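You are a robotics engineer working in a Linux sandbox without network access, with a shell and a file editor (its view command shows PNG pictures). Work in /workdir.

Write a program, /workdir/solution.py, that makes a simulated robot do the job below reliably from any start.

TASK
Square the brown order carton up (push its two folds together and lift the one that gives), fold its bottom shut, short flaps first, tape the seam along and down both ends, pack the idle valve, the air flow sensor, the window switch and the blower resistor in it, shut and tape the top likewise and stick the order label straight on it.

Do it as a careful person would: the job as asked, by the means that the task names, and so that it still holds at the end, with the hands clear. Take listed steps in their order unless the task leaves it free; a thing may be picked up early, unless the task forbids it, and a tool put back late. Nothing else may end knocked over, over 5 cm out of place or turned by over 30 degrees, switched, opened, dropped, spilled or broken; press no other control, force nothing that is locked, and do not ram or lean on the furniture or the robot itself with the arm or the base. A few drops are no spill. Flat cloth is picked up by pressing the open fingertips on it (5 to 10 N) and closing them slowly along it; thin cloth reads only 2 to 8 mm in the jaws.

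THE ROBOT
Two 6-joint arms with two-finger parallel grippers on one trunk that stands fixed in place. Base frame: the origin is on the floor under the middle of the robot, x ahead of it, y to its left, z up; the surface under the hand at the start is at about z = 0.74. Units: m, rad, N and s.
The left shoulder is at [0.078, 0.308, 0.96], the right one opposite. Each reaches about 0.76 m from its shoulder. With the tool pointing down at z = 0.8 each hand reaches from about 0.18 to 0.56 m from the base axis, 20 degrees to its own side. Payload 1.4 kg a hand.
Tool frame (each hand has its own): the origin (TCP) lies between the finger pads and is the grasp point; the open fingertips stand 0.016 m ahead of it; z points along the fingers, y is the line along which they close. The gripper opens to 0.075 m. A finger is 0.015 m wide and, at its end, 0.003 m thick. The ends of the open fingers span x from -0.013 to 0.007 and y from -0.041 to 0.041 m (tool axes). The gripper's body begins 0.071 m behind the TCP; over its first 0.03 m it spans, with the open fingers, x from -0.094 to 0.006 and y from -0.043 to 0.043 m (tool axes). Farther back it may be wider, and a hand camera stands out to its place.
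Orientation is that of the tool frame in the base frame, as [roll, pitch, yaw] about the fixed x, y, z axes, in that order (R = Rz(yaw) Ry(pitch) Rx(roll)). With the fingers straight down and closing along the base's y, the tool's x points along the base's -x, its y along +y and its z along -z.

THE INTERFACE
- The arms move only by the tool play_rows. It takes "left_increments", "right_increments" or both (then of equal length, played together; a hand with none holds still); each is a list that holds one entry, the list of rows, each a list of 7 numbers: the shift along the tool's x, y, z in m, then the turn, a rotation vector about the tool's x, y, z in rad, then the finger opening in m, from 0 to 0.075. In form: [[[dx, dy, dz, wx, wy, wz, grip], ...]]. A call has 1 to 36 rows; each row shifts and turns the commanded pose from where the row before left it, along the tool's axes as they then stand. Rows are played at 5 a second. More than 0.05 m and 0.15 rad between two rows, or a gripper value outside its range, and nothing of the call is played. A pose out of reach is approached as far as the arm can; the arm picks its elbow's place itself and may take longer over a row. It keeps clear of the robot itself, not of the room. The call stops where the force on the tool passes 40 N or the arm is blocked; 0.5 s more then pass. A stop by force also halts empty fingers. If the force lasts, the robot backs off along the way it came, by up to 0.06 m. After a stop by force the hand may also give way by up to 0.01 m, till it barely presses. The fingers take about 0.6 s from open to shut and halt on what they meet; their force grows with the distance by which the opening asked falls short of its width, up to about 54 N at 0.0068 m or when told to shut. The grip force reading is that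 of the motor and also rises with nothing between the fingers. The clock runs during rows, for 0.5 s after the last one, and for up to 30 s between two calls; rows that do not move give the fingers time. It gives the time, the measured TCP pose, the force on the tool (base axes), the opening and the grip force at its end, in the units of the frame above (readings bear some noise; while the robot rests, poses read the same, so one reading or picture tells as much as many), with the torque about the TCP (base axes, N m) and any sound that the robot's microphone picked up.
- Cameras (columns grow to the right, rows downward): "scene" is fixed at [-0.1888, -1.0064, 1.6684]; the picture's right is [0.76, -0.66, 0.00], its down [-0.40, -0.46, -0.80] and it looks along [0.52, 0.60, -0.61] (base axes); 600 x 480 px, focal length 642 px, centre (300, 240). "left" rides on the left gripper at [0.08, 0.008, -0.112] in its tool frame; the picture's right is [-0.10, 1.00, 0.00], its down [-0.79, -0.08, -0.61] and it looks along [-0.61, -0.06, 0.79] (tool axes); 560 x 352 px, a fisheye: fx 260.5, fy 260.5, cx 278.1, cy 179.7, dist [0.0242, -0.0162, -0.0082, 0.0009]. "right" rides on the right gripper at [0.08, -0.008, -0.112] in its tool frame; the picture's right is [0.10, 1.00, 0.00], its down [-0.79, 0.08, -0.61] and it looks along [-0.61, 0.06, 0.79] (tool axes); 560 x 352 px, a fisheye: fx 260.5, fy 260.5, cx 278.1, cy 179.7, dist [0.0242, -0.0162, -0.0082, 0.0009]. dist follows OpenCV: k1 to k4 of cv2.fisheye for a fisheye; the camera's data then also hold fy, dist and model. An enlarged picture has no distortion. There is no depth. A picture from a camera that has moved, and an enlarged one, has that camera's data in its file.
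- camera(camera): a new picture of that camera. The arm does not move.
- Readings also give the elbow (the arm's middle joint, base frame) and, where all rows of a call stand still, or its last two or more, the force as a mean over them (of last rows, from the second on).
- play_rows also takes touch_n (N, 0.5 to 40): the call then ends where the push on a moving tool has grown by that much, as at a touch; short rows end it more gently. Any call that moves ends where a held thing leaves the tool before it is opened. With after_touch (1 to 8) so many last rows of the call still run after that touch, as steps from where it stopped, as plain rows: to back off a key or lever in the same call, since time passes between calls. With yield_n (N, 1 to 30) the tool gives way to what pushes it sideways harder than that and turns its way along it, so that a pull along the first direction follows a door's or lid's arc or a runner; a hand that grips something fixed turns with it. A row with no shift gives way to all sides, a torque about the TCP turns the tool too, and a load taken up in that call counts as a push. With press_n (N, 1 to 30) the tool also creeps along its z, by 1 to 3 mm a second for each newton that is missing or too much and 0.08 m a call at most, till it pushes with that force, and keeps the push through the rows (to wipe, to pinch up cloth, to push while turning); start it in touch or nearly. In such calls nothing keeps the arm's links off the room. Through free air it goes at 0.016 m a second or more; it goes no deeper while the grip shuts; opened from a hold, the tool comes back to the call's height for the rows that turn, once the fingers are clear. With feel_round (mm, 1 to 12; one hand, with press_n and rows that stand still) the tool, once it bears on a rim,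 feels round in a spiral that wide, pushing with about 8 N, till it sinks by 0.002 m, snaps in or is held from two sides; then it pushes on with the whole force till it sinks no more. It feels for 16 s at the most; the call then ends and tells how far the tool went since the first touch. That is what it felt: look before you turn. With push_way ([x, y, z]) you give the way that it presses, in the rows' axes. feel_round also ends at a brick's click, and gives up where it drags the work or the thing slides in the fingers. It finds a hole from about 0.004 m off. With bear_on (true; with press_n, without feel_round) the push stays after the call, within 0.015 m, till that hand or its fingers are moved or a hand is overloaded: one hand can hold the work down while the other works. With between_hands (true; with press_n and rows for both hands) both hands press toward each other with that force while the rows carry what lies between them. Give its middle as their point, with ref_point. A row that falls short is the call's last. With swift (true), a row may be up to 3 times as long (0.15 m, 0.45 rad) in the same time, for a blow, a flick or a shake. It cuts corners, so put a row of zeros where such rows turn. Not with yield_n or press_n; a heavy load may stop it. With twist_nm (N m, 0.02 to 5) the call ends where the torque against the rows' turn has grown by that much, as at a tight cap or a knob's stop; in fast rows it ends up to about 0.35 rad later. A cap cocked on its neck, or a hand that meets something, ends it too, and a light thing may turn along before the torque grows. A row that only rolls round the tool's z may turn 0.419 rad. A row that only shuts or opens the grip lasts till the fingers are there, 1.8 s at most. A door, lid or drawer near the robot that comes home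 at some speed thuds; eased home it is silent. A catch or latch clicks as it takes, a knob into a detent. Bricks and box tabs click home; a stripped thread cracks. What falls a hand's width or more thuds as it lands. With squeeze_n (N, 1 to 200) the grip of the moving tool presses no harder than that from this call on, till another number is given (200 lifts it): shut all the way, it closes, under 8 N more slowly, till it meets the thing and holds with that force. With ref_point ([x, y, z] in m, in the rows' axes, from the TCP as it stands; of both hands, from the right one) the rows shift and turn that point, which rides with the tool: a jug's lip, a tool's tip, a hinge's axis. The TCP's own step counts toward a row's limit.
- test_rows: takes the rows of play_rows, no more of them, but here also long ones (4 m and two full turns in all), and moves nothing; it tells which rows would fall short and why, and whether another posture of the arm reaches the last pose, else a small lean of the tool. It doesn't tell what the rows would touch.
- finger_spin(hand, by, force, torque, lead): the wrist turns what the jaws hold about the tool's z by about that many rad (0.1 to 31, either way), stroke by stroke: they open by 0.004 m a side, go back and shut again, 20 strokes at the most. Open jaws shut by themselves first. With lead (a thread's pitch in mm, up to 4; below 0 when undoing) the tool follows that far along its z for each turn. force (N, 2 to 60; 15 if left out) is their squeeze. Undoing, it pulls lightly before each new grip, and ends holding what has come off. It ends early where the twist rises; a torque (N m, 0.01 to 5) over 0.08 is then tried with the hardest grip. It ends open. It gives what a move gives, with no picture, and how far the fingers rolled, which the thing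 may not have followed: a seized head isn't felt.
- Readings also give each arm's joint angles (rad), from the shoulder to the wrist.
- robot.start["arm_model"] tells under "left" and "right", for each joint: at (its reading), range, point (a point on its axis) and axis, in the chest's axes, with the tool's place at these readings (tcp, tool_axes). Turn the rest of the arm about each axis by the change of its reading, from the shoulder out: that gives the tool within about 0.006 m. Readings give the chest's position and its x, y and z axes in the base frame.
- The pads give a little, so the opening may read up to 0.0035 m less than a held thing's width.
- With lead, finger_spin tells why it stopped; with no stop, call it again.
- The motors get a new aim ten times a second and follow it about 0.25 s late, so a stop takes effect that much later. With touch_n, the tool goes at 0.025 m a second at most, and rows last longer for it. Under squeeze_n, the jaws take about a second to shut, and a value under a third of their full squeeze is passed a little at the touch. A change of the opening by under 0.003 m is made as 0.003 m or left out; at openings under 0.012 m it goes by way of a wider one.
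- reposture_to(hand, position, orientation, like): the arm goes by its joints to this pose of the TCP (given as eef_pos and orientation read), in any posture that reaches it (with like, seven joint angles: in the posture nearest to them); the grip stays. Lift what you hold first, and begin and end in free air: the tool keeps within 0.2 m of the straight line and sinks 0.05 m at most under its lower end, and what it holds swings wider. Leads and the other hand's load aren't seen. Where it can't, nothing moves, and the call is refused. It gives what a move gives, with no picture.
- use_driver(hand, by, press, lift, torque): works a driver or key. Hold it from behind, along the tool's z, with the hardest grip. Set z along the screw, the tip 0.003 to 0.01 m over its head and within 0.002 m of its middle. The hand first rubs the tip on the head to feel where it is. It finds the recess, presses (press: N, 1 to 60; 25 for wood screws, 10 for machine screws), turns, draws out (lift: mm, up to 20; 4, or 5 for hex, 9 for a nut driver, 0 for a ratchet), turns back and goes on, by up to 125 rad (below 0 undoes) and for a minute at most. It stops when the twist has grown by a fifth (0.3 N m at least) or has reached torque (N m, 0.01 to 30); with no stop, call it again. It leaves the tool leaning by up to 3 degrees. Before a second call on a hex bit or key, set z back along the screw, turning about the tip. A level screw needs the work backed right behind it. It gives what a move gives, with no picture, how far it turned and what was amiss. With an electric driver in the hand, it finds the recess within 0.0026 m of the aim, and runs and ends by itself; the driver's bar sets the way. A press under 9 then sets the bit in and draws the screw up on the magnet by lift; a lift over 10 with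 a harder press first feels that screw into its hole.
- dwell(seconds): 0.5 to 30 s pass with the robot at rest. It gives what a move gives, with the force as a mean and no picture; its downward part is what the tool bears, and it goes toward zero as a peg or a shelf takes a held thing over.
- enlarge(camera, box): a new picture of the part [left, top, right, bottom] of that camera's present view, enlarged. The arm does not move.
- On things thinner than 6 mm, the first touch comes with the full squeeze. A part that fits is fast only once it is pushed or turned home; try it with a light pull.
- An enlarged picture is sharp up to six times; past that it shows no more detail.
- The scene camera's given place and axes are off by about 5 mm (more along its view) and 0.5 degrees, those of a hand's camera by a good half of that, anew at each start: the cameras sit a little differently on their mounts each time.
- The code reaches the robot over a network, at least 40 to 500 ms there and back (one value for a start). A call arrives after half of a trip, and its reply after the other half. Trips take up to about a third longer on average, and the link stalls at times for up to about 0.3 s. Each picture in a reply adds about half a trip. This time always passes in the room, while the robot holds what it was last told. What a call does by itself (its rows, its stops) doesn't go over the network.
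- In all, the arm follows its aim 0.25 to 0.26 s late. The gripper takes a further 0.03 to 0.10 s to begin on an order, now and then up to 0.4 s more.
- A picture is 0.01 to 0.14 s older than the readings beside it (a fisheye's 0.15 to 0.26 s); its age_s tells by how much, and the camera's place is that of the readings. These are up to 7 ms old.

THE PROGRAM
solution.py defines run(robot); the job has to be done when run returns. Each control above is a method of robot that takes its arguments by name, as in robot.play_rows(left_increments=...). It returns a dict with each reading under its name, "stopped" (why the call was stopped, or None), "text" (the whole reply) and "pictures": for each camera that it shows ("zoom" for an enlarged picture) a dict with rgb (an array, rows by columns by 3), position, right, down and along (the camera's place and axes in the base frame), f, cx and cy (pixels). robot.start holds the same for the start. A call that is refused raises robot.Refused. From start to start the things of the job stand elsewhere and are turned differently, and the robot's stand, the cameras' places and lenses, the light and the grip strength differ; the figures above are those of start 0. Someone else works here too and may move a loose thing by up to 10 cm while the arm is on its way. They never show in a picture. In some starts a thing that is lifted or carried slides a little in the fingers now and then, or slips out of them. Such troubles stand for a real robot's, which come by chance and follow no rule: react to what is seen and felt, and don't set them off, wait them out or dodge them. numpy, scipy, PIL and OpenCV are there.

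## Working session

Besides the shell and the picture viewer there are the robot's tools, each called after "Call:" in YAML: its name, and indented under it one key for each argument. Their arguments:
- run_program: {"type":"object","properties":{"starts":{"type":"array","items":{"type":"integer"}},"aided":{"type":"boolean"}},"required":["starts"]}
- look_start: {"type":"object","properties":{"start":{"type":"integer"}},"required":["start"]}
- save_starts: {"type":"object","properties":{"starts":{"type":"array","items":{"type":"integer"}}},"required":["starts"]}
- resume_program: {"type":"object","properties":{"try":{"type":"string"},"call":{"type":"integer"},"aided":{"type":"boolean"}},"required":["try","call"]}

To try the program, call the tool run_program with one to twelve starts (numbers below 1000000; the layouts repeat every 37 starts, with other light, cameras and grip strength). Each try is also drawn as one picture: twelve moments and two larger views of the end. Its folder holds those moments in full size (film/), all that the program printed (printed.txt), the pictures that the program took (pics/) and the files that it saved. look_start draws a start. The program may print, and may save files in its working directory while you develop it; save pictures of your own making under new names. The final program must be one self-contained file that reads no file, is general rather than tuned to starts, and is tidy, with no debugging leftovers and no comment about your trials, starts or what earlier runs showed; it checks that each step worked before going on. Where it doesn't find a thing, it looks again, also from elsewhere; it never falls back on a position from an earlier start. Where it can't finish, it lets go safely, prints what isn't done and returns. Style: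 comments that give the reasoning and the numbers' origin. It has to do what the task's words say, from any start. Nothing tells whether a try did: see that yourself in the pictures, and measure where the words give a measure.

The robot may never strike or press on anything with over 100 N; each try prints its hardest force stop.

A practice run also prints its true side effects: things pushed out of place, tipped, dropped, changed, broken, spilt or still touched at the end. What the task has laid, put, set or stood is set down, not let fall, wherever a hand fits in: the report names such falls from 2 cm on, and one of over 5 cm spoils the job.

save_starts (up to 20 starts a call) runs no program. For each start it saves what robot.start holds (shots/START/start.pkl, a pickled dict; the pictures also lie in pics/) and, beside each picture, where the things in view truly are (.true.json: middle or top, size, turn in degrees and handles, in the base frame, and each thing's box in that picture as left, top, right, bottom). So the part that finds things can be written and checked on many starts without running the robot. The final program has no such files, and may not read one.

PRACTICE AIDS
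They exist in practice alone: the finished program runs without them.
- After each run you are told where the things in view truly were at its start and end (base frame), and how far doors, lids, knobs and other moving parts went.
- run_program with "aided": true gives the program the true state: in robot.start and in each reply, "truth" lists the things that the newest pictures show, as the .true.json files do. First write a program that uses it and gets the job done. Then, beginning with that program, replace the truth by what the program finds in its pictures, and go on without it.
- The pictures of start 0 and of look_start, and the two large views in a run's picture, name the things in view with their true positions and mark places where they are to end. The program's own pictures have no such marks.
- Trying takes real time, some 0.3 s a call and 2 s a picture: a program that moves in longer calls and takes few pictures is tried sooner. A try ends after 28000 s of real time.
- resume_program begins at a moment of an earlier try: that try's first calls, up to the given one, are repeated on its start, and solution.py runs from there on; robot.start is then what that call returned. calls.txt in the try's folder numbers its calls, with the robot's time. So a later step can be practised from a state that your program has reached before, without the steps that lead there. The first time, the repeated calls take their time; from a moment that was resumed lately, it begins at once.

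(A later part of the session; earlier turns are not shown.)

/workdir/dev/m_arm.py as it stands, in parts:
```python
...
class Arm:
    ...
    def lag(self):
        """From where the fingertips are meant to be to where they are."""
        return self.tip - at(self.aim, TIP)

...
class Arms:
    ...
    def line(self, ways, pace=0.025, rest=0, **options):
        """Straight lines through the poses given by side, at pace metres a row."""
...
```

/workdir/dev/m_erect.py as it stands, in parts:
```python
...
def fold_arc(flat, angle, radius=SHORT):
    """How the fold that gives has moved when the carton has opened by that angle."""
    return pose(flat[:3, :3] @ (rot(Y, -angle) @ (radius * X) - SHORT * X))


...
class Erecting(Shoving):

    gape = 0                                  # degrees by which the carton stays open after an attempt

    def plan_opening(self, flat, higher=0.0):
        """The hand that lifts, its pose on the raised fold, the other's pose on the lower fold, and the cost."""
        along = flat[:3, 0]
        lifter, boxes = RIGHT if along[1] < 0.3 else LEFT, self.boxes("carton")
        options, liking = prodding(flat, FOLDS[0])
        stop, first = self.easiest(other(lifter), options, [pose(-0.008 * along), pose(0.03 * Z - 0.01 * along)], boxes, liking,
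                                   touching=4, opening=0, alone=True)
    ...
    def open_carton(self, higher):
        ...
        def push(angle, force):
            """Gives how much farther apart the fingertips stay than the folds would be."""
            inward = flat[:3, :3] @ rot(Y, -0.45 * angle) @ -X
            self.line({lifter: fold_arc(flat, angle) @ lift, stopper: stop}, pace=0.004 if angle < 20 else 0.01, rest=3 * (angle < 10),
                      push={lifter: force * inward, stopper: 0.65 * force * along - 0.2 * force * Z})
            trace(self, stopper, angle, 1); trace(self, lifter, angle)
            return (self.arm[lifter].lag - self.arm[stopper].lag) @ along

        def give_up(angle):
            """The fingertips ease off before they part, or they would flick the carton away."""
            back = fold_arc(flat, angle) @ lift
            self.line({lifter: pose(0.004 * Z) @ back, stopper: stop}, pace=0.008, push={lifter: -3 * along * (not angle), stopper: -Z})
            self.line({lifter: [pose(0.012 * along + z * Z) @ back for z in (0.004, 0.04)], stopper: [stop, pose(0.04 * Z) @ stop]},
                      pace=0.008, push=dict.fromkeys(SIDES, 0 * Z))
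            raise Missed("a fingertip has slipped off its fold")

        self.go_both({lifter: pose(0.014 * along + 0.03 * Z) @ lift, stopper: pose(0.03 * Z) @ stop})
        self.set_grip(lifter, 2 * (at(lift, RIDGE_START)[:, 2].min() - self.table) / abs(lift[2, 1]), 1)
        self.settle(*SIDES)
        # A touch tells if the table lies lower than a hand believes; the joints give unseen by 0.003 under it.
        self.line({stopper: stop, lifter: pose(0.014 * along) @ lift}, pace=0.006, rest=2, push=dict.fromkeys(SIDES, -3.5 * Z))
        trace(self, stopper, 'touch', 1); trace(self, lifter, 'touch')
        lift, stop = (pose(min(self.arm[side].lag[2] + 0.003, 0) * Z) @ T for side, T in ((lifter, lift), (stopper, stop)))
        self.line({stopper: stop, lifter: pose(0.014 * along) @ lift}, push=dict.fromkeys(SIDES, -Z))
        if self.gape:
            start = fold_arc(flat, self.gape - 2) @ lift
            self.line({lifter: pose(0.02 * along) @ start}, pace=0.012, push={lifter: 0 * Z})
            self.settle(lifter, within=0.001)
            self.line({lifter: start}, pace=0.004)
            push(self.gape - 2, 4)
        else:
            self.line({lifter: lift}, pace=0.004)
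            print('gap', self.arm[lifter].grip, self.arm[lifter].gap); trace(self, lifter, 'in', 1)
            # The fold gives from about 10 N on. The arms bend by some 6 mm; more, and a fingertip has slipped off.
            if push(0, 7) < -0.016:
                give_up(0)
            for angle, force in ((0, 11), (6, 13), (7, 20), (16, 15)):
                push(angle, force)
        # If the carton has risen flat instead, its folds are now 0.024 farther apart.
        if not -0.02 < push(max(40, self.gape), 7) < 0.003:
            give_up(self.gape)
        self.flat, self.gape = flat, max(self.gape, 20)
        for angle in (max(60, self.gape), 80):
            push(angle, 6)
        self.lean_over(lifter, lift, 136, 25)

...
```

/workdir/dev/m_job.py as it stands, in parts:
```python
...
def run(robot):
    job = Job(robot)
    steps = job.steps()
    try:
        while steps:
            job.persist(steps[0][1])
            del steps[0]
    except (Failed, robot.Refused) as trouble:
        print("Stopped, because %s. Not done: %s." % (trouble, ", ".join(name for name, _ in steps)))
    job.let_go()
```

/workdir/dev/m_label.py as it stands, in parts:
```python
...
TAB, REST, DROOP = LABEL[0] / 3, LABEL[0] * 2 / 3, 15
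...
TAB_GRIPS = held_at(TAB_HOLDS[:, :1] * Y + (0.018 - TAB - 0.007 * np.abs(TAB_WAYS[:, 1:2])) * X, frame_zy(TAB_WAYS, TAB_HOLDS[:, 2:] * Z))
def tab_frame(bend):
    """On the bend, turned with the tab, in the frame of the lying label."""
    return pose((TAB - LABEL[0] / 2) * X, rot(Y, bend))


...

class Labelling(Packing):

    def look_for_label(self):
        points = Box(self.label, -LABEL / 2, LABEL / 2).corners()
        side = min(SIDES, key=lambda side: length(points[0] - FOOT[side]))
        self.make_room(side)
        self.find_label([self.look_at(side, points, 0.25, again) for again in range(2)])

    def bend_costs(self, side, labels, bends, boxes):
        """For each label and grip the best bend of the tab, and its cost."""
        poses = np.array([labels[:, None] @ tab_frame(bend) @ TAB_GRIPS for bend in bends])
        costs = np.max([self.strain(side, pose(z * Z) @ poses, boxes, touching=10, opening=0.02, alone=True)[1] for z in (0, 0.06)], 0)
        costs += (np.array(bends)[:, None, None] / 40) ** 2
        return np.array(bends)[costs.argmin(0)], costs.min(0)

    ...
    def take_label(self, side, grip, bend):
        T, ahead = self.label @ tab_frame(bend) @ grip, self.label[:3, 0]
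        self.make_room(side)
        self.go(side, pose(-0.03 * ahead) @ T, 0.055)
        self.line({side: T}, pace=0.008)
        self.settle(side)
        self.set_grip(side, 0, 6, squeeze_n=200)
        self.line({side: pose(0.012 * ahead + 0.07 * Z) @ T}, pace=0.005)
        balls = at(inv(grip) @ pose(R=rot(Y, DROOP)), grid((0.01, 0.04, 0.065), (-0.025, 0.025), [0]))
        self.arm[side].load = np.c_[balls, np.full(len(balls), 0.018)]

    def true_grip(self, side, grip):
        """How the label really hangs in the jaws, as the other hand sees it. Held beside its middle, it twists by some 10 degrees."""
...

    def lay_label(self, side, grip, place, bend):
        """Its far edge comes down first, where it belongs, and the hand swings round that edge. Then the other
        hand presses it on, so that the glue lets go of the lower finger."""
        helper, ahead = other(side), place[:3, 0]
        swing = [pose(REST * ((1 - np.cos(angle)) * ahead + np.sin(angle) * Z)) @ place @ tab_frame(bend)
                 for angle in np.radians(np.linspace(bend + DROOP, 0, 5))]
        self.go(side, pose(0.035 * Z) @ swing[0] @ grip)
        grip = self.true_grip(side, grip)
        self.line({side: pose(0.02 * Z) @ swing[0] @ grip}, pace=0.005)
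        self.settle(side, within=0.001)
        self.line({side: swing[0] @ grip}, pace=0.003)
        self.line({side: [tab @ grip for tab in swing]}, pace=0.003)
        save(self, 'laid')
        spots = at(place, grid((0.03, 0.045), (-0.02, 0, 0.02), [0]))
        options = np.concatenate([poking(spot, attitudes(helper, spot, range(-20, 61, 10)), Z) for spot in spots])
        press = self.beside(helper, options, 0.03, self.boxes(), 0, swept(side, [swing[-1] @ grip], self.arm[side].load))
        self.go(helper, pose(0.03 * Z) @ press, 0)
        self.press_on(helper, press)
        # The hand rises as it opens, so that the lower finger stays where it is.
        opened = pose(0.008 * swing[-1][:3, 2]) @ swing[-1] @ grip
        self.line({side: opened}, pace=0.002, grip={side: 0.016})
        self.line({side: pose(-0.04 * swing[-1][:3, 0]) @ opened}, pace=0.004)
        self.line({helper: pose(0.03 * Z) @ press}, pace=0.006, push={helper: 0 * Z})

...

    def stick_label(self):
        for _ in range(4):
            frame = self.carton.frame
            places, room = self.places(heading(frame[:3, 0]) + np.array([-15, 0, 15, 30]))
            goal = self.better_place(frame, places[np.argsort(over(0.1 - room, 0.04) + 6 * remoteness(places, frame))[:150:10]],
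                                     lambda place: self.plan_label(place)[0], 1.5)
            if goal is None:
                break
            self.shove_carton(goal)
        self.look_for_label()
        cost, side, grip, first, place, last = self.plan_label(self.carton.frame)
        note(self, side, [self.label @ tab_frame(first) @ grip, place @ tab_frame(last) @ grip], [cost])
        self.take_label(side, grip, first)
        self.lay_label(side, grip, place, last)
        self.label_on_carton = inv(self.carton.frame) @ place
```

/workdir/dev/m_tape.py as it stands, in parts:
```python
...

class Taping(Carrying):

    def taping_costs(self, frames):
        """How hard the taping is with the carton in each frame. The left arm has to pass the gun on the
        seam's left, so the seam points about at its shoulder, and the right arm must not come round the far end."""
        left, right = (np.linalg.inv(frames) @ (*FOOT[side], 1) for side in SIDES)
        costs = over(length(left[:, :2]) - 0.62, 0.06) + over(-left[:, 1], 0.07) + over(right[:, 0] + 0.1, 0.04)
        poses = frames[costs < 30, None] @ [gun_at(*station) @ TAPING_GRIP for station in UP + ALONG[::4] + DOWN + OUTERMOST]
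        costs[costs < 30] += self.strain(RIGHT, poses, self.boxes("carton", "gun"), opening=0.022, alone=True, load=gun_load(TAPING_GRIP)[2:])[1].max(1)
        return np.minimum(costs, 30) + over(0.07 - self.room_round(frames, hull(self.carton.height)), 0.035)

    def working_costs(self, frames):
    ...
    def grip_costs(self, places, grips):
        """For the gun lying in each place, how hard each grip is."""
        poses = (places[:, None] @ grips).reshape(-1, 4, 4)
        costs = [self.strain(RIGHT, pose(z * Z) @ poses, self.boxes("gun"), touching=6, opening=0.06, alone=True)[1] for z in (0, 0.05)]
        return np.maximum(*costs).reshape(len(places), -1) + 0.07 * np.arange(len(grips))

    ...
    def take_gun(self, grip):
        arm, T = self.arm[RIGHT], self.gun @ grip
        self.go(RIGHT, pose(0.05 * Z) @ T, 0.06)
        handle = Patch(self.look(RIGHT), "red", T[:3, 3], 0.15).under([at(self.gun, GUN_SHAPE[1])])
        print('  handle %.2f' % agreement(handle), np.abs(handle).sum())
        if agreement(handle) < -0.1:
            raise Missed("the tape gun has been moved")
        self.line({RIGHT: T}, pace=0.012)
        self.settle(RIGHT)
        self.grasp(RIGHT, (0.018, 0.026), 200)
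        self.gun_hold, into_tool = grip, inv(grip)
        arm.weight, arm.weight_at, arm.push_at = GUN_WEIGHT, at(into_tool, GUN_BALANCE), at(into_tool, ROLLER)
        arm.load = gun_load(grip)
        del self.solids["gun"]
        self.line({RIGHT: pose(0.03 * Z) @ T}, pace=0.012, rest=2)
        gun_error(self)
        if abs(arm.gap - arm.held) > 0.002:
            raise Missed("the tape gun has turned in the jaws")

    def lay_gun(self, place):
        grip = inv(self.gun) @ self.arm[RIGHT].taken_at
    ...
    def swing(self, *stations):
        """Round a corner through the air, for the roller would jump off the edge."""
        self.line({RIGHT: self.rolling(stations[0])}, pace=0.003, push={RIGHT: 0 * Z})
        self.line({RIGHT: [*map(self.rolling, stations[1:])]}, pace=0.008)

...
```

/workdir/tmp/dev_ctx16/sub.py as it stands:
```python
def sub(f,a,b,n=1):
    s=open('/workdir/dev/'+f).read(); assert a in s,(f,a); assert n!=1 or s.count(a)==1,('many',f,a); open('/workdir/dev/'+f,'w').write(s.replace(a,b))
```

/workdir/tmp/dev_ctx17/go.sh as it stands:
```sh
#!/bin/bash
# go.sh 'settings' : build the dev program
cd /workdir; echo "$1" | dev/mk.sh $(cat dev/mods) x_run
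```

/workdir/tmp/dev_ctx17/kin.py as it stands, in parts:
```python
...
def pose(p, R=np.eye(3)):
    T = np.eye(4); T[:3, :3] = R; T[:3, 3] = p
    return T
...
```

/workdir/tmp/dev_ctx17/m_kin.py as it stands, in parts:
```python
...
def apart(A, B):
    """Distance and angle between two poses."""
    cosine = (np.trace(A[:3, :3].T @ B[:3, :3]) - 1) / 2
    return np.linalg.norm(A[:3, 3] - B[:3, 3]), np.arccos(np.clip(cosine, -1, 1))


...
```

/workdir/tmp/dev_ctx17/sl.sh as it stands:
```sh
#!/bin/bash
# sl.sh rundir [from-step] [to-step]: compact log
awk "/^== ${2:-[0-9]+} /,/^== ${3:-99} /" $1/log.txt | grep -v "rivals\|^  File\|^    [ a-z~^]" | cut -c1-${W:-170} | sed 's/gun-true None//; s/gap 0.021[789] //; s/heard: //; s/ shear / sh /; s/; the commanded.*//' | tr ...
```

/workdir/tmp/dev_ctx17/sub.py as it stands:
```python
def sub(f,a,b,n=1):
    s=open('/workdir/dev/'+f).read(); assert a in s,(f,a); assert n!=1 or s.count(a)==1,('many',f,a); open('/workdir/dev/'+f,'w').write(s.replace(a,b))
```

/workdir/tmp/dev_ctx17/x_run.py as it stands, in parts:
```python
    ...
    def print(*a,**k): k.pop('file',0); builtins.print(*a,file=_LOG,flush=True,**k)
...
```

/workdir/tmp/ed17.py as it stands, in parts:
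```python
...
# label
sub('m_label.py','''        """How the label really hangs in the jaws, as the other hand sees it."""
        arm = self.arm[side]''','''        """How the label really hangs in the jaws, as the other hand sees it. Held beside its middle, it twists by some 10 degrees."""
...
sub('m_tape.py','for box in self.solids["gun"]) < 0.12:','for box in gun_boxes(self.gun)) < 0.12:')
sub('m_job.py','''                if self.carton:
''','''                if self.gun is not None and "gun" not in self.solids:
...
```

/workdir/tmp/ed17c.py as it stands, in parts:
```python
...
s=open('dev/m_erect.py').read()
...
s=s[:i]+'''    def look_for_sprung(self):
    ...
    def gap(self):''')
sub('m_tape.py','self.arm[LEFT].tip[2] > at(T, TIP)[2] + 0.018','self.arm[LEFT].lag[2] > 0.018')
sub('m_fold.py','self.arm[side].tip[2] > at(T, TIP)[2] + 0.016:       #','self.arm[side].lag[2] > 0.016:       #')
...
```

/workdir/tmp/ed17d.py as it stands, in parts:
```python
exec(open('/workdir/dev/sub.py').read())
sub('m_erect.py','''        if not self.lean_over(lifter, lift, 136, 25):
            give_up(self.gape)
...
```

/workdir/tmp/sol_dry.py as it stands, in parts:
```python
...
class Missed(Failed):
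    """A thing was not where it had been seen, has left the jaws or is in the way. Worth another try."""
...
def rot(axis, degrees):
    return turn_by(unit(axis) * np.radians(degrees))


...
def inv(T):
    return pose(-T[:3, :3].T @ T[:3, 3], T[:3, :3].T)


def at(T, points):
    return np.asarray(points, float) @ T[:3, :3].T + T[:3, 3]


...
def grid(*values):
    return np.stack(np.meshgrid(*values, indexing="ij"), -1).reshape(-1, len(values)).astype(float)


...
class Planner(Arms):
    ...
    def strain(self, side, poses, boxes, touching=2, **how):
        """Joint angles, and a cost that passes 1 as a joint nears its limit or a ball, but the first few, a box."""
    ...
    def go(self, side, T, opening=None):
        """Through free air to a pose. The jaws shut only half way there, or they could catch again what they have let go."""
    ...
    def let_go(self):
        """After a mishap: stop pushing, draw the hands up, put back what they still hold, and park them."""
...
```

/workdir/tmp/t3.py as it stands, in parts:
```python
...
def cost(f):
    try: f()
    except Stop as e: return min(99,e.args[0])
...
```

```bash
cd /workdir; cat > tmp/ed17e.py <<'E'
exec(open('/workdir/dev/sub.py').read())
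sub('m_erect.py','''        # A touch tells if the table lies lower than a hand believes; the joints give unseen by 0.003 under it.
''','''        # A touch tells where the table lies for each hand; the joints give unseen by 0.003 under it.
''')
sub('m_erect.py','''        lift, stop = (pose(min(self.arm[side].lag[2] + 0.003, 0) * Z) @ T for side, T in ((lifter, lift), (stopper, stop)))
        self.line({stopper: stop, lifter: pose(0.014 * along) @ lift}, push=dict.fromkeys(SIDES, -Z))
        if self.gape:
            start = fold_arc(flat, self.gape - 2) @ lift
''','''        lift, stop = pose(min(self.arm[lifter].lag[2] + 0.003, 0) * Z) @ lift, pose(self.arm[stopper].lag[2] * Z) @ stop
        for z, force in ((0.008, 0), (0, 1)):
            self.line({stopper: pose(z * Z) @ stop, lifter: pose(0.014 * along + z * Z) @ lift}, pace=0.003, push=dict.fromkeys(SIDES, -force * Z))
        if self.gape:
            start = fold_arc(flat, self.gape - 1) @ lift
''')
sub('m_erect.py','push(self.gape - 2, 4)','push(self.gape - 1, 4)')
sub('m_erect.py','push=dict.fromkeys(SIDES, -3.5 * Z))','push=dict.fromkeys(SIDES, -3 * Z))')
sub('m_erect.py','''        # If the carton has risen flat instead, its folds are now 0.024 farther apart.
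        if not -0.02 < push(max(40, self.gape), 7) < 0.003:
            give_up(self.gape)
        self.flat, self.gape = flat, max(self.gape, 20)
        for angle in (max(60, self.gape), 80):
''','''            # If the carton has risen flat instead, its folds are now 0.024 farther apart.
            if not -0.026 < push(40, 7) < 0.003:
                give_up()
            self.gape = 40
        self.flat = flat
        for angle in np.linspace(self.gape, 80, 4)[1:]:
''')
sub('m_erect.py','give_up(0)','give_up()')
sub('m_erect.py','''        def give_up(angle):
            """The fingertips ease off before they part, or they would flick the carton away."""
            back = fold_arc(flat, angle) @ lift
            self.line({lifter: pose(0.004 * Z) @ back, stopper: stop}, pace=0.008, push={lifter: -3 * along * (not angle), stopper: -Z})
            self.line({lifter: [pose(0.012 * along + z * Z) @ back for z''','''        def give_up():
            """The fingertips ease off before they part, or they would flick the carton away."""
            self.line({lifter: pose(0.004 * Z) @ lift, stopper: stop}, pace=0.008, push={lifter: -3 * along, stopper: -Z})
            self.line({lifter: [pose(0.012 * along + z * Z) @ lift for z''')
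sub('m_erect.py','''    gape = 0                                  # degrees by which the carton stays open after an attempt''','''    gape = 0                                  # degrees by which the carton is open''')
E
python3 tmp/ed17e.py; python3 - <<'E'
import glob,re,numpy as np
for d in sorted(glob.glob('/workdir/runs/0[6-9]*')+glob.glob('/workdir/runs/10*')):
    try: L=open(d+'/log.txt').read().split('\n')
    except: continue
    for i,l in enumerate(L):
        if l.startswith('   l 40 err') and ' 16 err' in L[i-1]:
            e=[np.array(x.split(),float) for x in re.findall(r'err \[([^\]]*)\]',l)]
            print(int(e[0][1]-e[1][1]),end='' if ' 60 err' in L[i+1] else '*(%s)'%d[-12:]); print(end=' ')
E
dev/sl.sh runs/103_start115 1 2 | cut -c1-1500; dev/sl.sh runs/103_start113 1 2 | cut -c1-1500
```

```text
-9 -13 -10 -14 -8 -16 -10 -15 -9 -13 -13 -15 -10 -12 -16 -15 -8 -6 -11 -14 -15 -9 -3 -43*(094_start106) -56*(094_start106) 19*(094_start106) 13*(094_start106) -8 -9 -13 -16 -10 -12 -16 -13 -13 -14 -10 -8 -8 -10 -7 -11 -13 -8 -15 -17 -20*(104_start117) -18 -12 -6 == 1 making room [29] t=52| gun [36] match 0.98 [0.397 -0.785 0.754] 2 [11 7 -6] 4.1|lay_gun_ready right[3.15] [(4, 14, 105)]|shift_gun right[0.62] [(15, 43, -68)]| handle 0.49 1150.9523| >> [46] stopped in row 5 (right hand): the held thing left the tool|MISSED stopped in row 5 (right hand): the held thing left the tool|Traceback (most recent call last):|KeyError: 'gun'||
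== 1 making room [29] t=52| gun [36] match 0.97 [0.357 -0.607 0.778] 16 [4 -3 -0] 1.0|lay_gun_ready right[0.5] [(4, 14, 106)]|shift_gun right[0.07] [(5, 14, -69)]| handle 0.66 1256.5778| r down 0.0214 err [-1 -5 36] [2 -5 16]|MISSED something is in the way| r down 0.0214 err [3 -3 36] [-2 0 15]| r down 0.0214 err [6 -2 40] [1 -1 15]|Traceback (most recent call last):|KeyError: 'gun'||
```

View /workdir/runs/103_start115/film.png

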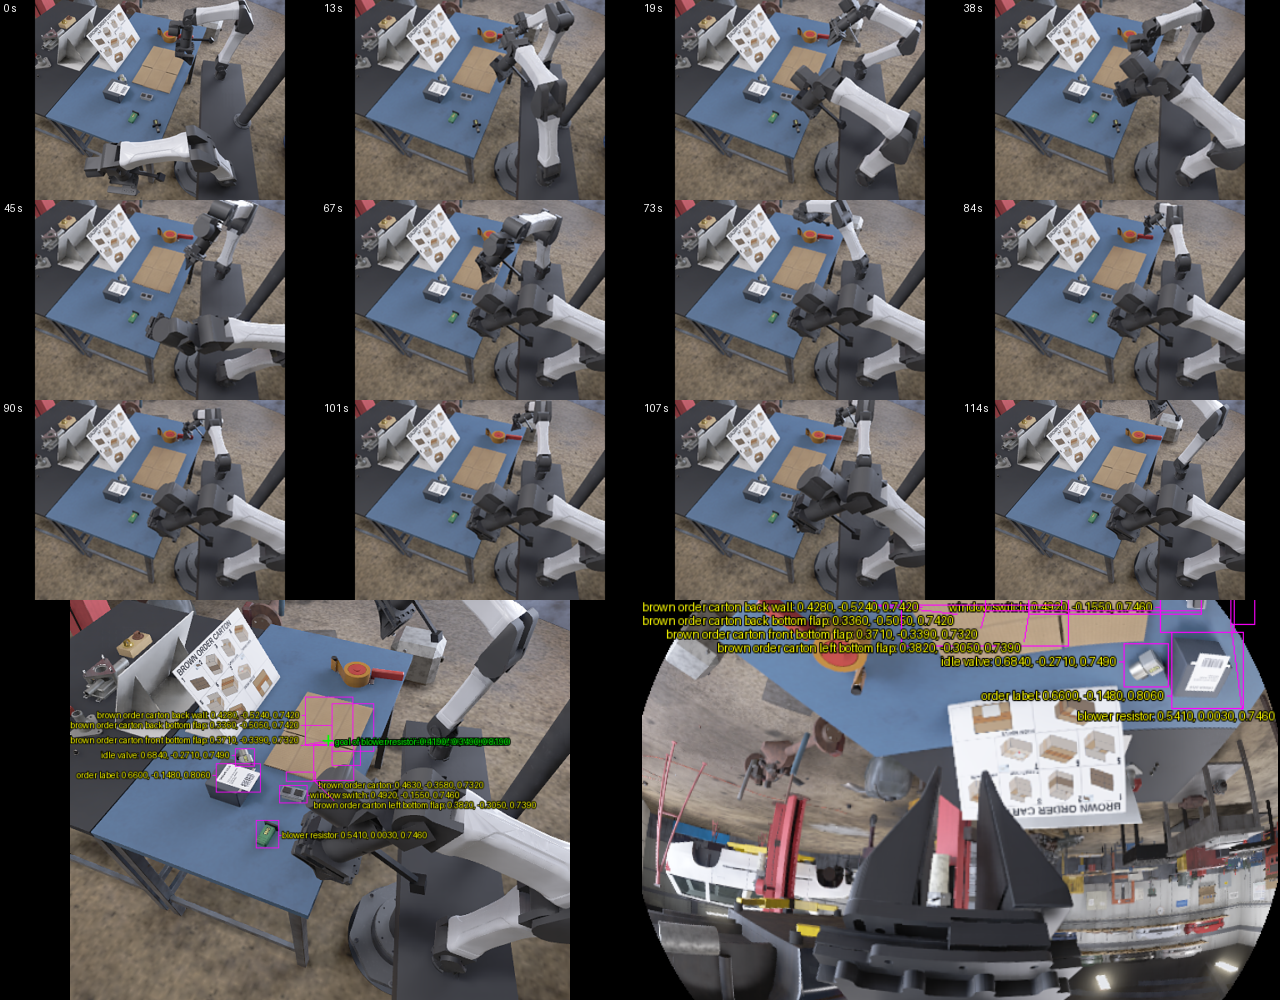

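```bash
cd /workdir; cat > tmp/ed17f.py <<'E'
exec(open('/workdir/dev/sub.py').read())
sub('m_tape.py','''class Taping(Carrying):
''','''class Taping(Carrying):

    gun_slips = 0                             # how often it has not come up in the jaws
''')
sub('m_tape.py','''        """For the gun lying in each place, how hard each grip is."""''','''        """For the gun lying in each place, how hard each grip is. The later ones lie farther from its balance and slip sooner."""''')
sub('m_tape.py','+ 0.07 * np.arange(len(grips))','+ (0.07 + 0.15 * self.gun_slips ** 2) * np.arange(len(grips))')
sub('m_tape.py','''        del self.solids["gun"]
        self.line''','''        del self.solids["gun"]
        self.gun_slips += 1
        self.line''')
sub('m_tape.py','''            raise Missed("the tape gun has turned in the jaws")
''','''            raise Missed("the tape gun has turned in the jaws")
        self.gun_slips -= 1
''')
sub('m_label.py','''    def stick_label(self):
        for _ in range(4):''','''    def fetch_label(self):
        """First the carton is shoved to where both hands reach its top."""
        for _ in range(4):''')
sub('m_label.py','''        self.lay_label(side, grip, place, last)
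        self.label_on_carton = inv(self.carton.frame) @ place
''','''        self.label_on_carton, self.label_hold = inv(self.carton.frame) @ place, (side, grip, last)

    def stick_label(self):
        if self.label_hold is None:
            self.fetch_label()
        if self.arm[self.label_hold[0]].grip == 0:
            self.lay_label(self.carton.frame @ self.label_on_carton, *self.label_hold)
''')
sub('m_label.py','def lay_label(self, side, grip, place, bend):','def lay_label(self, place, side, grip, bend):')
sub('m_label.py','''        balls = at(inv(grip) @ pose(R=rot(Y, DROOP)), grid((0.01, 0.04, 0.065), (-0.025, 0.025), [0]))
        self.arm[side].load = np.c_[balls, np.full(len(balls), 0.018)]
''','')
sub('m_label.py','''        self.go(side, pose(0.035 * Z) @ swing[0] @ grip)
''','''        balls = at(inv(grip) @ pose(R=rot(Y, DROOP)), grid((0.01, 0.04, 0.065), (-0.025, 0.025), [0]))
        self.arm[side].load = np.c_[balls, np.full(len(balls), 0.018)]
        self.go(side, pose(0.035 * Z) @ swing[0] @ grip)
''')
sub('m_label.py','''class Labelling(Packing):
''','''class Labelling(Packing):

    label_hold = None                         # once it is off the feeder: the hand, its grip and the bend to lay it with
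''')
E
python3 tmp/ed17f.py; dev/go.sh ''; cp solution.py tmp/sol_dry.py; (timeout 500 python3 dev/dry.py 14 -v -p 2>&1 | tail -14 | cut -c1-300) & (timeout 500 python3 dev/dry.py 20 2>&1 | tail -3 | cut -c1-600); wait
```

```text
20: squeezR 3.7, SHOVE13, SHOVE13, lay_reR 3.1, stowR 2.5, lay_reL 2.7, stowR 2.8, lay_reL 4.9, stowR 2.4, squeezR 3.3 => ok (sim 1280 cpu 58)
  handle 0.97 1000.0
== 11 laying the label on [0] t=1227
  cost here 6.2 best 1.8
  shove from [ 0.443 -0.28 ] -60 to [ 0.358 -0.308] -85 goal [ 0.36 -0.4 ] -75
  cost here 4.1 best 1.2
  shove from [ 0.358 -0.308] -85 to [ 0.367 -0.398] -85 goal [ 0.34 -0.4 ] -85
  cost here 1.0 best 1.0
MISSED the left arm cannot reach
MISSED the left arm cannot reach
MISSED the left arm cannot reach
MISSED the left arm cannot reach
MISSED the left arm cannot reach
MISSED the left arm cannot reach
```

```bash
cd /workdir; cat dev/dry.py | head -60; grep -n "^FOOT" dev/m_kin.py
```

```text
"""dry.py [starts|all] [-v]: run solution.py on a purely kinematic robot with perception stubbed"""
import os; os.environ['OMP_NUM_THREADS']=os.environ['OPENBLAS_NUM_THREADS']='1'
import pickle,sys,io,contextlib,traceback,time,copy,signal,multiprocessing as mp
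src=open('/workdir/solution.py').read(); src=src[:src.index('import os as _os')] if 'import os as _os' in src else src
exec(compile(src,'/workdir/solution.py','exec'))
W=_U(open('/workdir/dev/worlds.pkl','rb')).load()
LOG=[];CLOCK=[0]
def call(self,control,**a):
    CLOCK[0]+=a.get('seconds',0)+.3+sum([.5+.2*len(a[k][0]) for k in a if k.endswith('increments')][:1]); self.readings['clock']=CLOCK[0]
    for h,arm in self.arm.items():
        T=forward(h,arm.q-arm.unread(arm.q)); self.readings[h+'_eef_pos']=T[:3,3]; self.readings[h+'_orientation']=Rotation.from_matrix(T[:3,:3]).as_euler('xyz'); self.readings[h+'_finger_gap']=arm.grip
    return dict(self.readings,stopped=None,text='heard: rip, rip',pictures=dict(self.robot.start['pictures'],zoom=self.robot.start['pictures']['scene']))
Arms.call=call; save=lambda g,name='',**k:LOG.append('[%s]'%name); TRACE=0
trace=rep=angles=zoomat=hzoom=lambda *a,**k:None
def note(g,side,way,costs): LOG.append('%s%s %.1f'%(sys._getframe(1).f_code.co_name[:6],side[0].upper(),min(costs)))
play0=Arms.play
def play(self,paths,**k):
    for h,p in paths.items():
        q,m=inverse(h,forward(h,np.array(p)))
        if m.min()<.0: LOG.append('LOW(%s %s %.2f)'%([f.name for f in traceback.extract_stack() if f.name not in ('play','line','stay','go')][-1],h[0],m.min()))
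    return play0(self,paths,**k)
Arms.play=play
exec(open('/workdir/dev/stubs.py').read())
def one(s):
    class Fake:
        start=pickle.load(open('/workdir/shots/%d/start.pkl'%s,'rb')); world=copy.deepcopy(W[s])
        class Refused(Exception): pass
    LOG.clear();CLOCK[0]=41;t=time.time();out=io.StringIO();signal.signal(signal.SIGALRM,lambda *a:1/0);signal.alarm(500)
    try:
        with contextlib.redirect_stdout(out): run(Fake())
        end='ok'
    except Failed as e: end='FAILED '+str(e)+' in '+'>'.join(f.name for f in traceback.extract_tb(e.__traceback__)[2:])
    except Exception: end=traceback.format_exc()[-400:]
    signal.alarm(0)
    log=LOG if '-v' in sys.argv else [l for l in LOG if not l.split()[-1].replace('.','').replace('-','').isdigit() and l[0]!='[' or l[0]!='[' and float(l.split()[-1])>float(os.environ.get('OVER',2))]
    return '%d: %s => %s (sim %.0f cpu %.0f)'%(s,', '.join(log),end,CLOCK[0],time.time()-t)+('\n'+out.getvalue() if '-p' in sys.argv else '')
if __name__=='__main__':
    a=[x for x in sys.argv[1:] if x[0]!='-']; starts=range(37) if a==['all'] else [int(x) for x in a] or [12]
    with mp.Pool(2) as p:
        for r in p.imap(one,starts): print(r,flush=True)
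106:FOOT = {LEFT: np.array([0.06, 0.3, 0.96]), RIGHT: np.array([0.06, -0.3, 0.96])}
```

```bash
cd /workdir; timeout 500 python3 dev/dry.py 14 -v 2>&1 | head -1 | rev | cut -c1-900 | rev
```

```text
bash: rev: command not found
bash: rev: command not found
```

```bash
cd /workdir; timeout 500 python3 dev/dry.py 14 -v 2>&1 | head -1 | tail -c 900
```

```text
t4], strokeR 0.0, besideL 0.8, strokeR 0.3, [s9], workplR 2.4, [ready4], besideL 0.5, hold_fR 0.0, besideL 1.5, [s10], shift_R 0.1, [s11], shoveR 0.1, SHOVE13, shoveL 0.0, SHOVE13, fetch_L 1.0, MISSED(left arm cannot reach in stick_label>lay_label), MISSED(left arm cannot reach in stick_label>lay_label), MISSED(left arm cannot reach in one>let_go), MISSED(left arm cannot reach in stick_label>lay_label), MISSED(left arm cannot reach in one>let_go), MISSED(left arm cannot reach in stick_label>lay_label), MISSED(left arm cannot reach in one>let_go), MISSED(left arm cannot reach in stick_label>lay_label), MISSED(left arm cannot reach in one>let_go), MISSED(left arm cannot reach in stick_label>lay_label), MISSED(left arm cannot reach in one>let_go), MISSED(left arm cannot reach in stick_label>lay_label) => FAILED the left arm cannot reach in persist>stick_label>lay_label>go (sim 1392 cpu 84)
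```

```bash
cd /workdir; python3 - <<'E'
exec(open('/workdir/dev/sub.py').read())
sub('m_label.py','''        """For each label and grip the best bend of the tab, and its cost."""
        poses = np.array([labels[:, None] @ tab_frame(bend) @ TAB_GRIPS for bend in bends])
        costs = np.max([self.strain(side, pose(z * Z) @ poses, boxes, touching=10, opening=0.02, alone=True)[1] for z in (0, 0.06)], 0)
''','''        """For each label and grip the best bend of the tab, and its cost there and with the label lifted."""
        poses = np.array([[labels[:, None] @ pose(lift) @ tab_frame(bend) @ TAB_GRIPS for bend in bends] for lift in (0 * Z, 0.025 * X + 0.085 * Z)])
        costs = self.strain(side, poses, boxes, touching=10, opening=0.02, alone=True)[1].max(0)
''')
sub('m_job.py','''    except (Failed, robot.Refused) as trouble:
        print("Stopped, because %s. Not done: %s." % (trouble, ", ".join(name for name, _ in steps)))
    job.let_go()''','''    except Exception as trouble:              # whatever has gone wrong, the hands still have to let go
        print("Stopped: %s. Not done: %s." % (trouble, ", ".join(name for name, _ in steps)))
    job.let_go()''')
E
dev/go.sh ''; cp solution.py tmp/sol_dry.py; (timeout 3000 python3 tmp/dry_bg.py all > tmp/dry_all.txt 2>&1 &) ; sleep 200; cut -c1-250 tmp/dry_all.txt
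```

```text
0: DRAG2:6, workplR 2.3, workplR 3.6, workplR 3.6, workplR 3.1, workplR 3.1, squeezR 3.7, workplR 3.1, workplR 3.1, SHOVE13, SHOVE13, workplR 3.5, workplR 3.1, DRAG1:6, lay_reL 3.5, workplR 3.1, DRAG1:6, lay_reR 7.7, stowR 3.1, stowR 2.8, stowR 3.2, 
1: DRAG2:6, squeezR 3.5, SHOVE13, SHOVE13, SHOVE13, lay_reL 3.0, stowR 2.6, stowR 2.8, lay_reL 3.0, stowR 2.7, squeezR 3.3, MISSED(left arm cannot reach in worker>one>let_go) => ok (sim 1409 cpu 52)
2: squeezR 3.4, SHOVE13, workplR 2.3, workplR 2.1, stowR 2.7, lay_reL 2.4, stowR 2.9, lay_reL 3.1, stowR 2.4, squeezR 3.3 => ok (sim 1317 cpu 71)
```

Call:
run_program:
  starts: [124,125,126,127,128,129,130,131,132,133,134,135]
  aided: true

```text
start 124: the program ran to its end; ended at 1757 s after 745 calls; force stops 0; side effects: none; picture: runs/105_start124/film.png
truly, at the start (base frame, m): brown order carton middle [0.537, -0.162, 0.737], turned -110.0 degrees; idle valve middle [0.489, 0.065, 0.753], turned -88.0 degrees; brown order carton inside top [0.495, -0.147, 0.824], turned -110.0 degrees; air flow sensor middle [0.387, 0.046, 0.748], turned -154.0 degrees; window switch middle [0.405, 0.131, 0.751], turned 2.0 degrees; blower resistor middle [0.454, 0.225, 0.75], turned -27.0 degrees; order label middle [0.649, 0.154, 0.81], turned -90.0 degrees; brown order carton front bottom flap middle [0.449, -0.13, 0.737], turned to 0.0 degrees (shut 90.0, open 0.0); brown order carton back bottom flap middle [0.39, -0.289, 0.747], turned to 0.0 degrees (shut 90.0, open 0.0); brown order carton left bottom flap middle [0.465, -0.098, 0.744], turned to 0.0 degrees (shut 90.0, open 0.0); brown order carton right bottom flap middle [0.382, -0.323, 0.74], turned to -0.0 degrees (shut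 90.0, open 0.0); brown order carton left wall middle [0.549, -0.129, 0.744], turned to 2.0 degrees (shut 90.0, open 0.0); brown order carton back wall middle [0.478, -0.322, 0.747], turned to 178.0 degrees (shut 90.0, open 0.0); brown order carton front top flap middle [0.625, -0.195, 0.737], turned to 0.0 degrees (shut 90.0, open 0.0); brown order carton left top flap middle [0.634, -0.16, 0.744], turned to 0.0 degrees (shut 90.0, open 0.0); brown order carton back top flap middle [0.566, -0.354, 0.747], turned to 0.0 degrees (shut 90.0, open 0.0)
truly, at the end (base frame, m): brown order carton middle [0.43, -0.244, 0.788], turned 130.0 degrees; order label middle [0.529, -0.156, 0.84], turned -140.0 degrees; brown order carton front top flap middle [0.464, -0.216, 0.838], turned to 90.1 degrees (shut 90.0, open 0.0)
truly, parts that move: brown order carton front bottom flap turns from 90 (shut) to 0 (open) degrees: 0 at the start, -0.1 to 90.3 on the way, 90 at the end; brown order carton back bottom flap turns from 90 (shut) to 0 (open) degrees: 0 at the start, -8.8 to 90.4 on the way, 90 at the end; brown order carton left bottom flap turns from 90 (shut) to 0 (open) degrees: 0 at the start, -1.3 to 157.3 on the way, 89.7 at the end; brown order carton right bottom flap turns from 90 (shut) to 0 (open) degrees: -0 at the start, -0 to 121.2 on the way, 89.7 at the end; brown order carton left wall turns from 90 (shut) to 0 (open) degrees: 2 at the start, 2 to 135 on the way, 89.8 at the end; brown order carton back wall turns from 90 (shut) to 0 (open) degrees: 178 at the start, 45 to 178 on the way, 90.2 at the end; brown order carton front top flap turns from 90 (shut) to 0 (open) degrees: 0 at the start, -3.5 to 90.3 on the way, 90.1 at the end; brown order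 carton left top flap turns from 90 (shut) to 0 (open) degrees: 0 at the start, -0.2 to 154.3 on the way, 90.4 at the end
DONE 13

start 125: the program crashed; ended at 1515 s after 672 calls; force stops 0; side effects: none; picture: runs/105_start125/film.png
truly, at the start (base frame, m): brown order carton middle [0.333, -0.273, 0.74], turned -97.0 degrees; idle valve middle [0.416, -0.047, 0.757], turned -144.0 degrees; brown order carton inside top [0.289, -0.267, 0.827], turned -97.0 degrees; air flow sensor middle [0.311, 0.061, 0.752], turned 147.0 degrees; window switch middle [0.268, -0.033, 0.754], turned 87.0 degrees; blower resistor middle [0.498, 0.082, 0.754], turned 161.0 degrees; order label middle [0.572, -0.131, 0.814], turned -73.0 degrees; brown order carton left bottom flap middle [0.248, -0.227, 0.747], turned to 0.0 degrees (shut 90.0, open 0.0); brown order carton left wall middle [0.337, -0.238, 0.747], turned to 2.0 degrees (shut 90.0, open 0.0); brown order carton front bottom flap middle [0.24, -0.261, 0.74], turned to 0.0 degrees (shut 90.0, open 0.0); brown order carton left top flap middle [0.426, -0.249, 0.747], turned to 0.0 degrees (shut 90.0, open 0.0); brown order carton front top flap middle [0.426, -0.284, 0.74], turned to 0.0 degrees (shut 90.0, open 0.0); brown order carton back wall middle [0.312, -0.441, 0.75], turned to 178.0 degrees (shut 90.0, open 0.0); brown order carton back bottom flap middle [0.219, -0.43, 0.75], turned to 0.0 degrees (shut 90.0, open 0.0); brown order carton right bottom flap middle [0.218, -0.465, 0.743], turned to -0.0 degrees (shut 90.0, open 0.0); brown order carton right wall middle [0.308, -0.476, 0.743], turned to 2.0 degrees (shut 90.0, open 0.0)
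truly, at the end (base frame, m): brown order carton middle [0.496, -0.257, 0.791], turned -69.0 degrees; order label middle [0.572, -0.131, 0.814], turned -73.0 degrees; red tape gun middle [0.288, -0.787, 0.768], turned -1.0 degrees; brown order carton right wall middle [0.458, -0.403, 0.791], turned to 89.1 degrees (shut 90.0, open 0.0)
truly, parts that move: brown order carton left bottom flap turns from 90 (shut) to 0 (open) degrees: 0 at the start, 0 to 116.5 on the way, 89.7 at the end; brown order carton left wall turns from 90 (shut) to 0 (open) degrees: 2 at the start, 2 to 135 on the way, 89.1 at the end; brown order carton front bottom flap turns from 90 (shut) to 0 (open) degrees: 0 at the start, -3.8 to 90.3 on the way, 90 at the end; brown order carton left top flap turns from 90 (shut) to 0 (open) degrees: 0 at the start, 0 to 119.5 on the way, 90 at the end; brown order carton front top flap turns from 90 (shut) to 0 (open) degrees: 0 at the start, -0.3 to 90.3 on the way, 90.3 at the end; brown order carton back wall turns from 90 (shut) to 0 (open) degrees: 178 at the start, 45 to 178 on the way, 90.9 at the end; brown order carton back bottom flap turns from 90 (shut) to 0 (open) degrees: 0 at the start, -7.4 to 90.3 on the way, 90 at the end; brown order carton right bottom flap turns from 90 (shut) to 0 (open) degrees: -0 at the start, -1.1 to 152.8 on the way, 89.7 at the end
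FAILED step 10 a thing has slipped out of the jaws
Traceback (most recent call last):
  File "solution.py", line 2801, in run
    g.let_go(); DRY or box_true(g)
    ~~~~~~~~^^
  File "solution.py", line 663, in let_go
    self.set_grip(side, min(arm.gap + 0.02, OPEN) if arm.gap > 0.001 else 0, push={side: 0 * Z})
    ~~~~~~~~~~~~~^^^^^^^^^^^^^^^^^^^^^^^^^^^^^^^^^^^^^^^^^^^^^^^^^^^^^^^^^^^^^^^^^^^^^^^^^^^^^^^
  File "solution.py", line 348, in set_grip
    self.stay([side], rows, grip={side: opening}, **options)
    ~~~~~~~~~^^^^^^^^^^^^^^^^^^^^^^^^^^^^^^^^^^^^^^^^^^^^^^^
  File "solution.py", line 345, in stay
    self.play({side: [self.arm[side].q] * rows for side in sides}, **options)
    ~~~~~~~~~^^^^^^^^^^^^^^^^^^^^^^^^^^^^^^^^^^^^^^^^^^^^^^^^^^^^^^^^^^^^^^^^
  File "solution.py", line 325, in play
    raise Missed("a thing has slipped out of the jaws")
<run_path>.Missed: a thing has slipped out of the jaws

start 126: the program ran to its end; ended at 1810 s after 850 calls; force stops 0; side effects: none; picture: runs/105_start126/film.png
truly, at the start (base frame, m): brown order carton middle [0.497, -0.097, 0.735], turned -64.0 degrees; idle valve middle [0.569, 0.194, 0.751], turned 118.0 degrees; brown order carton inside top [0.457, -0.116, 0.821], turned -64.0 degrees; air flow sensor middle [0.426, 0.071, 0.746], turned 23.0 degrees; window switch middle [0.494, 0.312, 0.748], turned 48.0 degrees; blower resistor middle [0.618, 0.1, 0.748], turned -144.0 degrees; order label middle [0.717, 0.214, 0.808], turned -45.0 degrees; brown order carton left bottom flap middle [0.401, -0.104, 0.742], turned to 0.0 degrees (shut 90.0, open 0.0); brown order carton front bottom flap middle [0.412, -0.138, 0.735], turned to 0.0 degrees (shut 90.0, open 0.0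); brown order carton left wall middle [0.482, -0.065, 0.742], turned to 2.0 degrees (shut 90.0, open 0.0); brown order carton back bottom flap middle [0.486, -0.291, 0.745], turned to 0.0 degrees (shut 90.0, open 0.0); brown order carton left top flap middle [0.563, -0.026, 0.742], turned to 0.0 degrees (shut 90.0, open 0.0); brown order carton front top flap middle [0.581, -0.056, 0.735], turned to 0.0 degrees (shut 90.0, open 0.0); brown order carton back wall middle [0.571, -0.25, 0.745], turned to 178.0 degrees (shut 90.0, open 0.0); brown order carton back top flap middle [0.655, -0.209, 0.745], turned to 0.0 degrees (shut 90.0, open 0.0)
truly, at the end (base frame, m): brown order carton middle [0.614, -0.06, 0.785], turned -45.0 degrees; order label middle [0.516, -0.158, 0.838], turned -135.0 degrees
truly, parts that move: brown order carton left bottom flap turns from 90 (shut) to 0 (open) degrees: 0 at the start, 0 to 121.2 on the way, 89.7 at the end; brown order carton front bottom flap turns from 90 (shut) to 0 (open) degrees: 0 at the start, -1.3 to 91.3 on the way, 90 at the end; brown order carton left wall turns from 90 (shut) to 0 (open) degrees: 2 at the start, 2 to 135 on the way, 89 at the end; brown order carton back bottom flap turns from 90 (shut) to 0 (open) degrees: 0 at the start, -8.4 to 90.3 on the way, 90 at the end; brown order carton left top flap turns from 90 (shut) to 0 (open) degrees: 0 at the start, 0 to 117.1 on the way, 89.9 at the end; brown order carton front top flap turns from 90 (shut) to 0 (open) degrees: 0 at the start, -3 to 90.3 on the way, 90.2 at the end; brown order carton back wall turns from 90 (shut) to 0 (open) degrees: 178 at the start, 45 to 178 on the way, 91 at the end; brown order carton back top flap turns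 from 90 (shut) to 0 (open) degrees: 0 at the start, -3.8 to 90.3 on the way, 90.2 at the end
DONE 13

start 127: the program ran to its end; ended at 1848 s after 858 calls; force stops 0; side effects: none; picture: runs/105_start127/film.png
truly, at the start (base frame, m): brown order carton middle [0.387, -0.341, 0.739], turned -78.0 degrees; idle valve middle [0.437, 0.013, 0.755], turned -79.0 degrees; brown order carton inside top [0.344, -0.35, 0.826], turned -78.0 degrees; air flow sensor middle [0.565, -0.149, 0.75], turned 157.0 degrees; window switch middle [0.388, -0.113, 0.753], turned -176.0 degrees; blower resistor middle [0.615, -0.049, 0.752], turned -12.0 degrees; order label middle [0.696, -0.187, 0.813], turned -105.0 degrees; brown order carton left bottom flap middle [0.292, -0.326, 0.746], turned to 0.0 degrees (shut 90.0, open 0.0); brown order carton front bottom flap middle [0.296, -0.361, 0.739], turned to 0.0 degrees (shut 90.0, open 0.0); brown order carton left wall middle [0.38, -0.306, 0.746], turned to 2.0 degrees (shut 90.0, open 0.0); brown order carton left top flap middle [0.468, -0.287, 0.746], turned to 0.0 degrees (shut 90.0, open 0.0); brown order carton front top flap middle [0.479, -0.32, 0.739], turned to 0.0 degrees (shut 90.0, open 0.0); brown order carton back bottom flap middle [0.332, -0.527, 0.749], turned to 0.0 degrees (shut 90.0, open 0.0); brown order carton back wall middle [0.424, -0.507, 0.749], turned to 178.0 degrees (shut 90.0, open 0.0); brown order carton right bottom flap middle [0.344, -0.56, 0.742], turned to -0.0 degrees (shut 90.0, open 0.0); brown order carton back top flap middle [0.515, -0.486, 0.749], turned to 0.0 degrees (shut 90.0, open 0.0)
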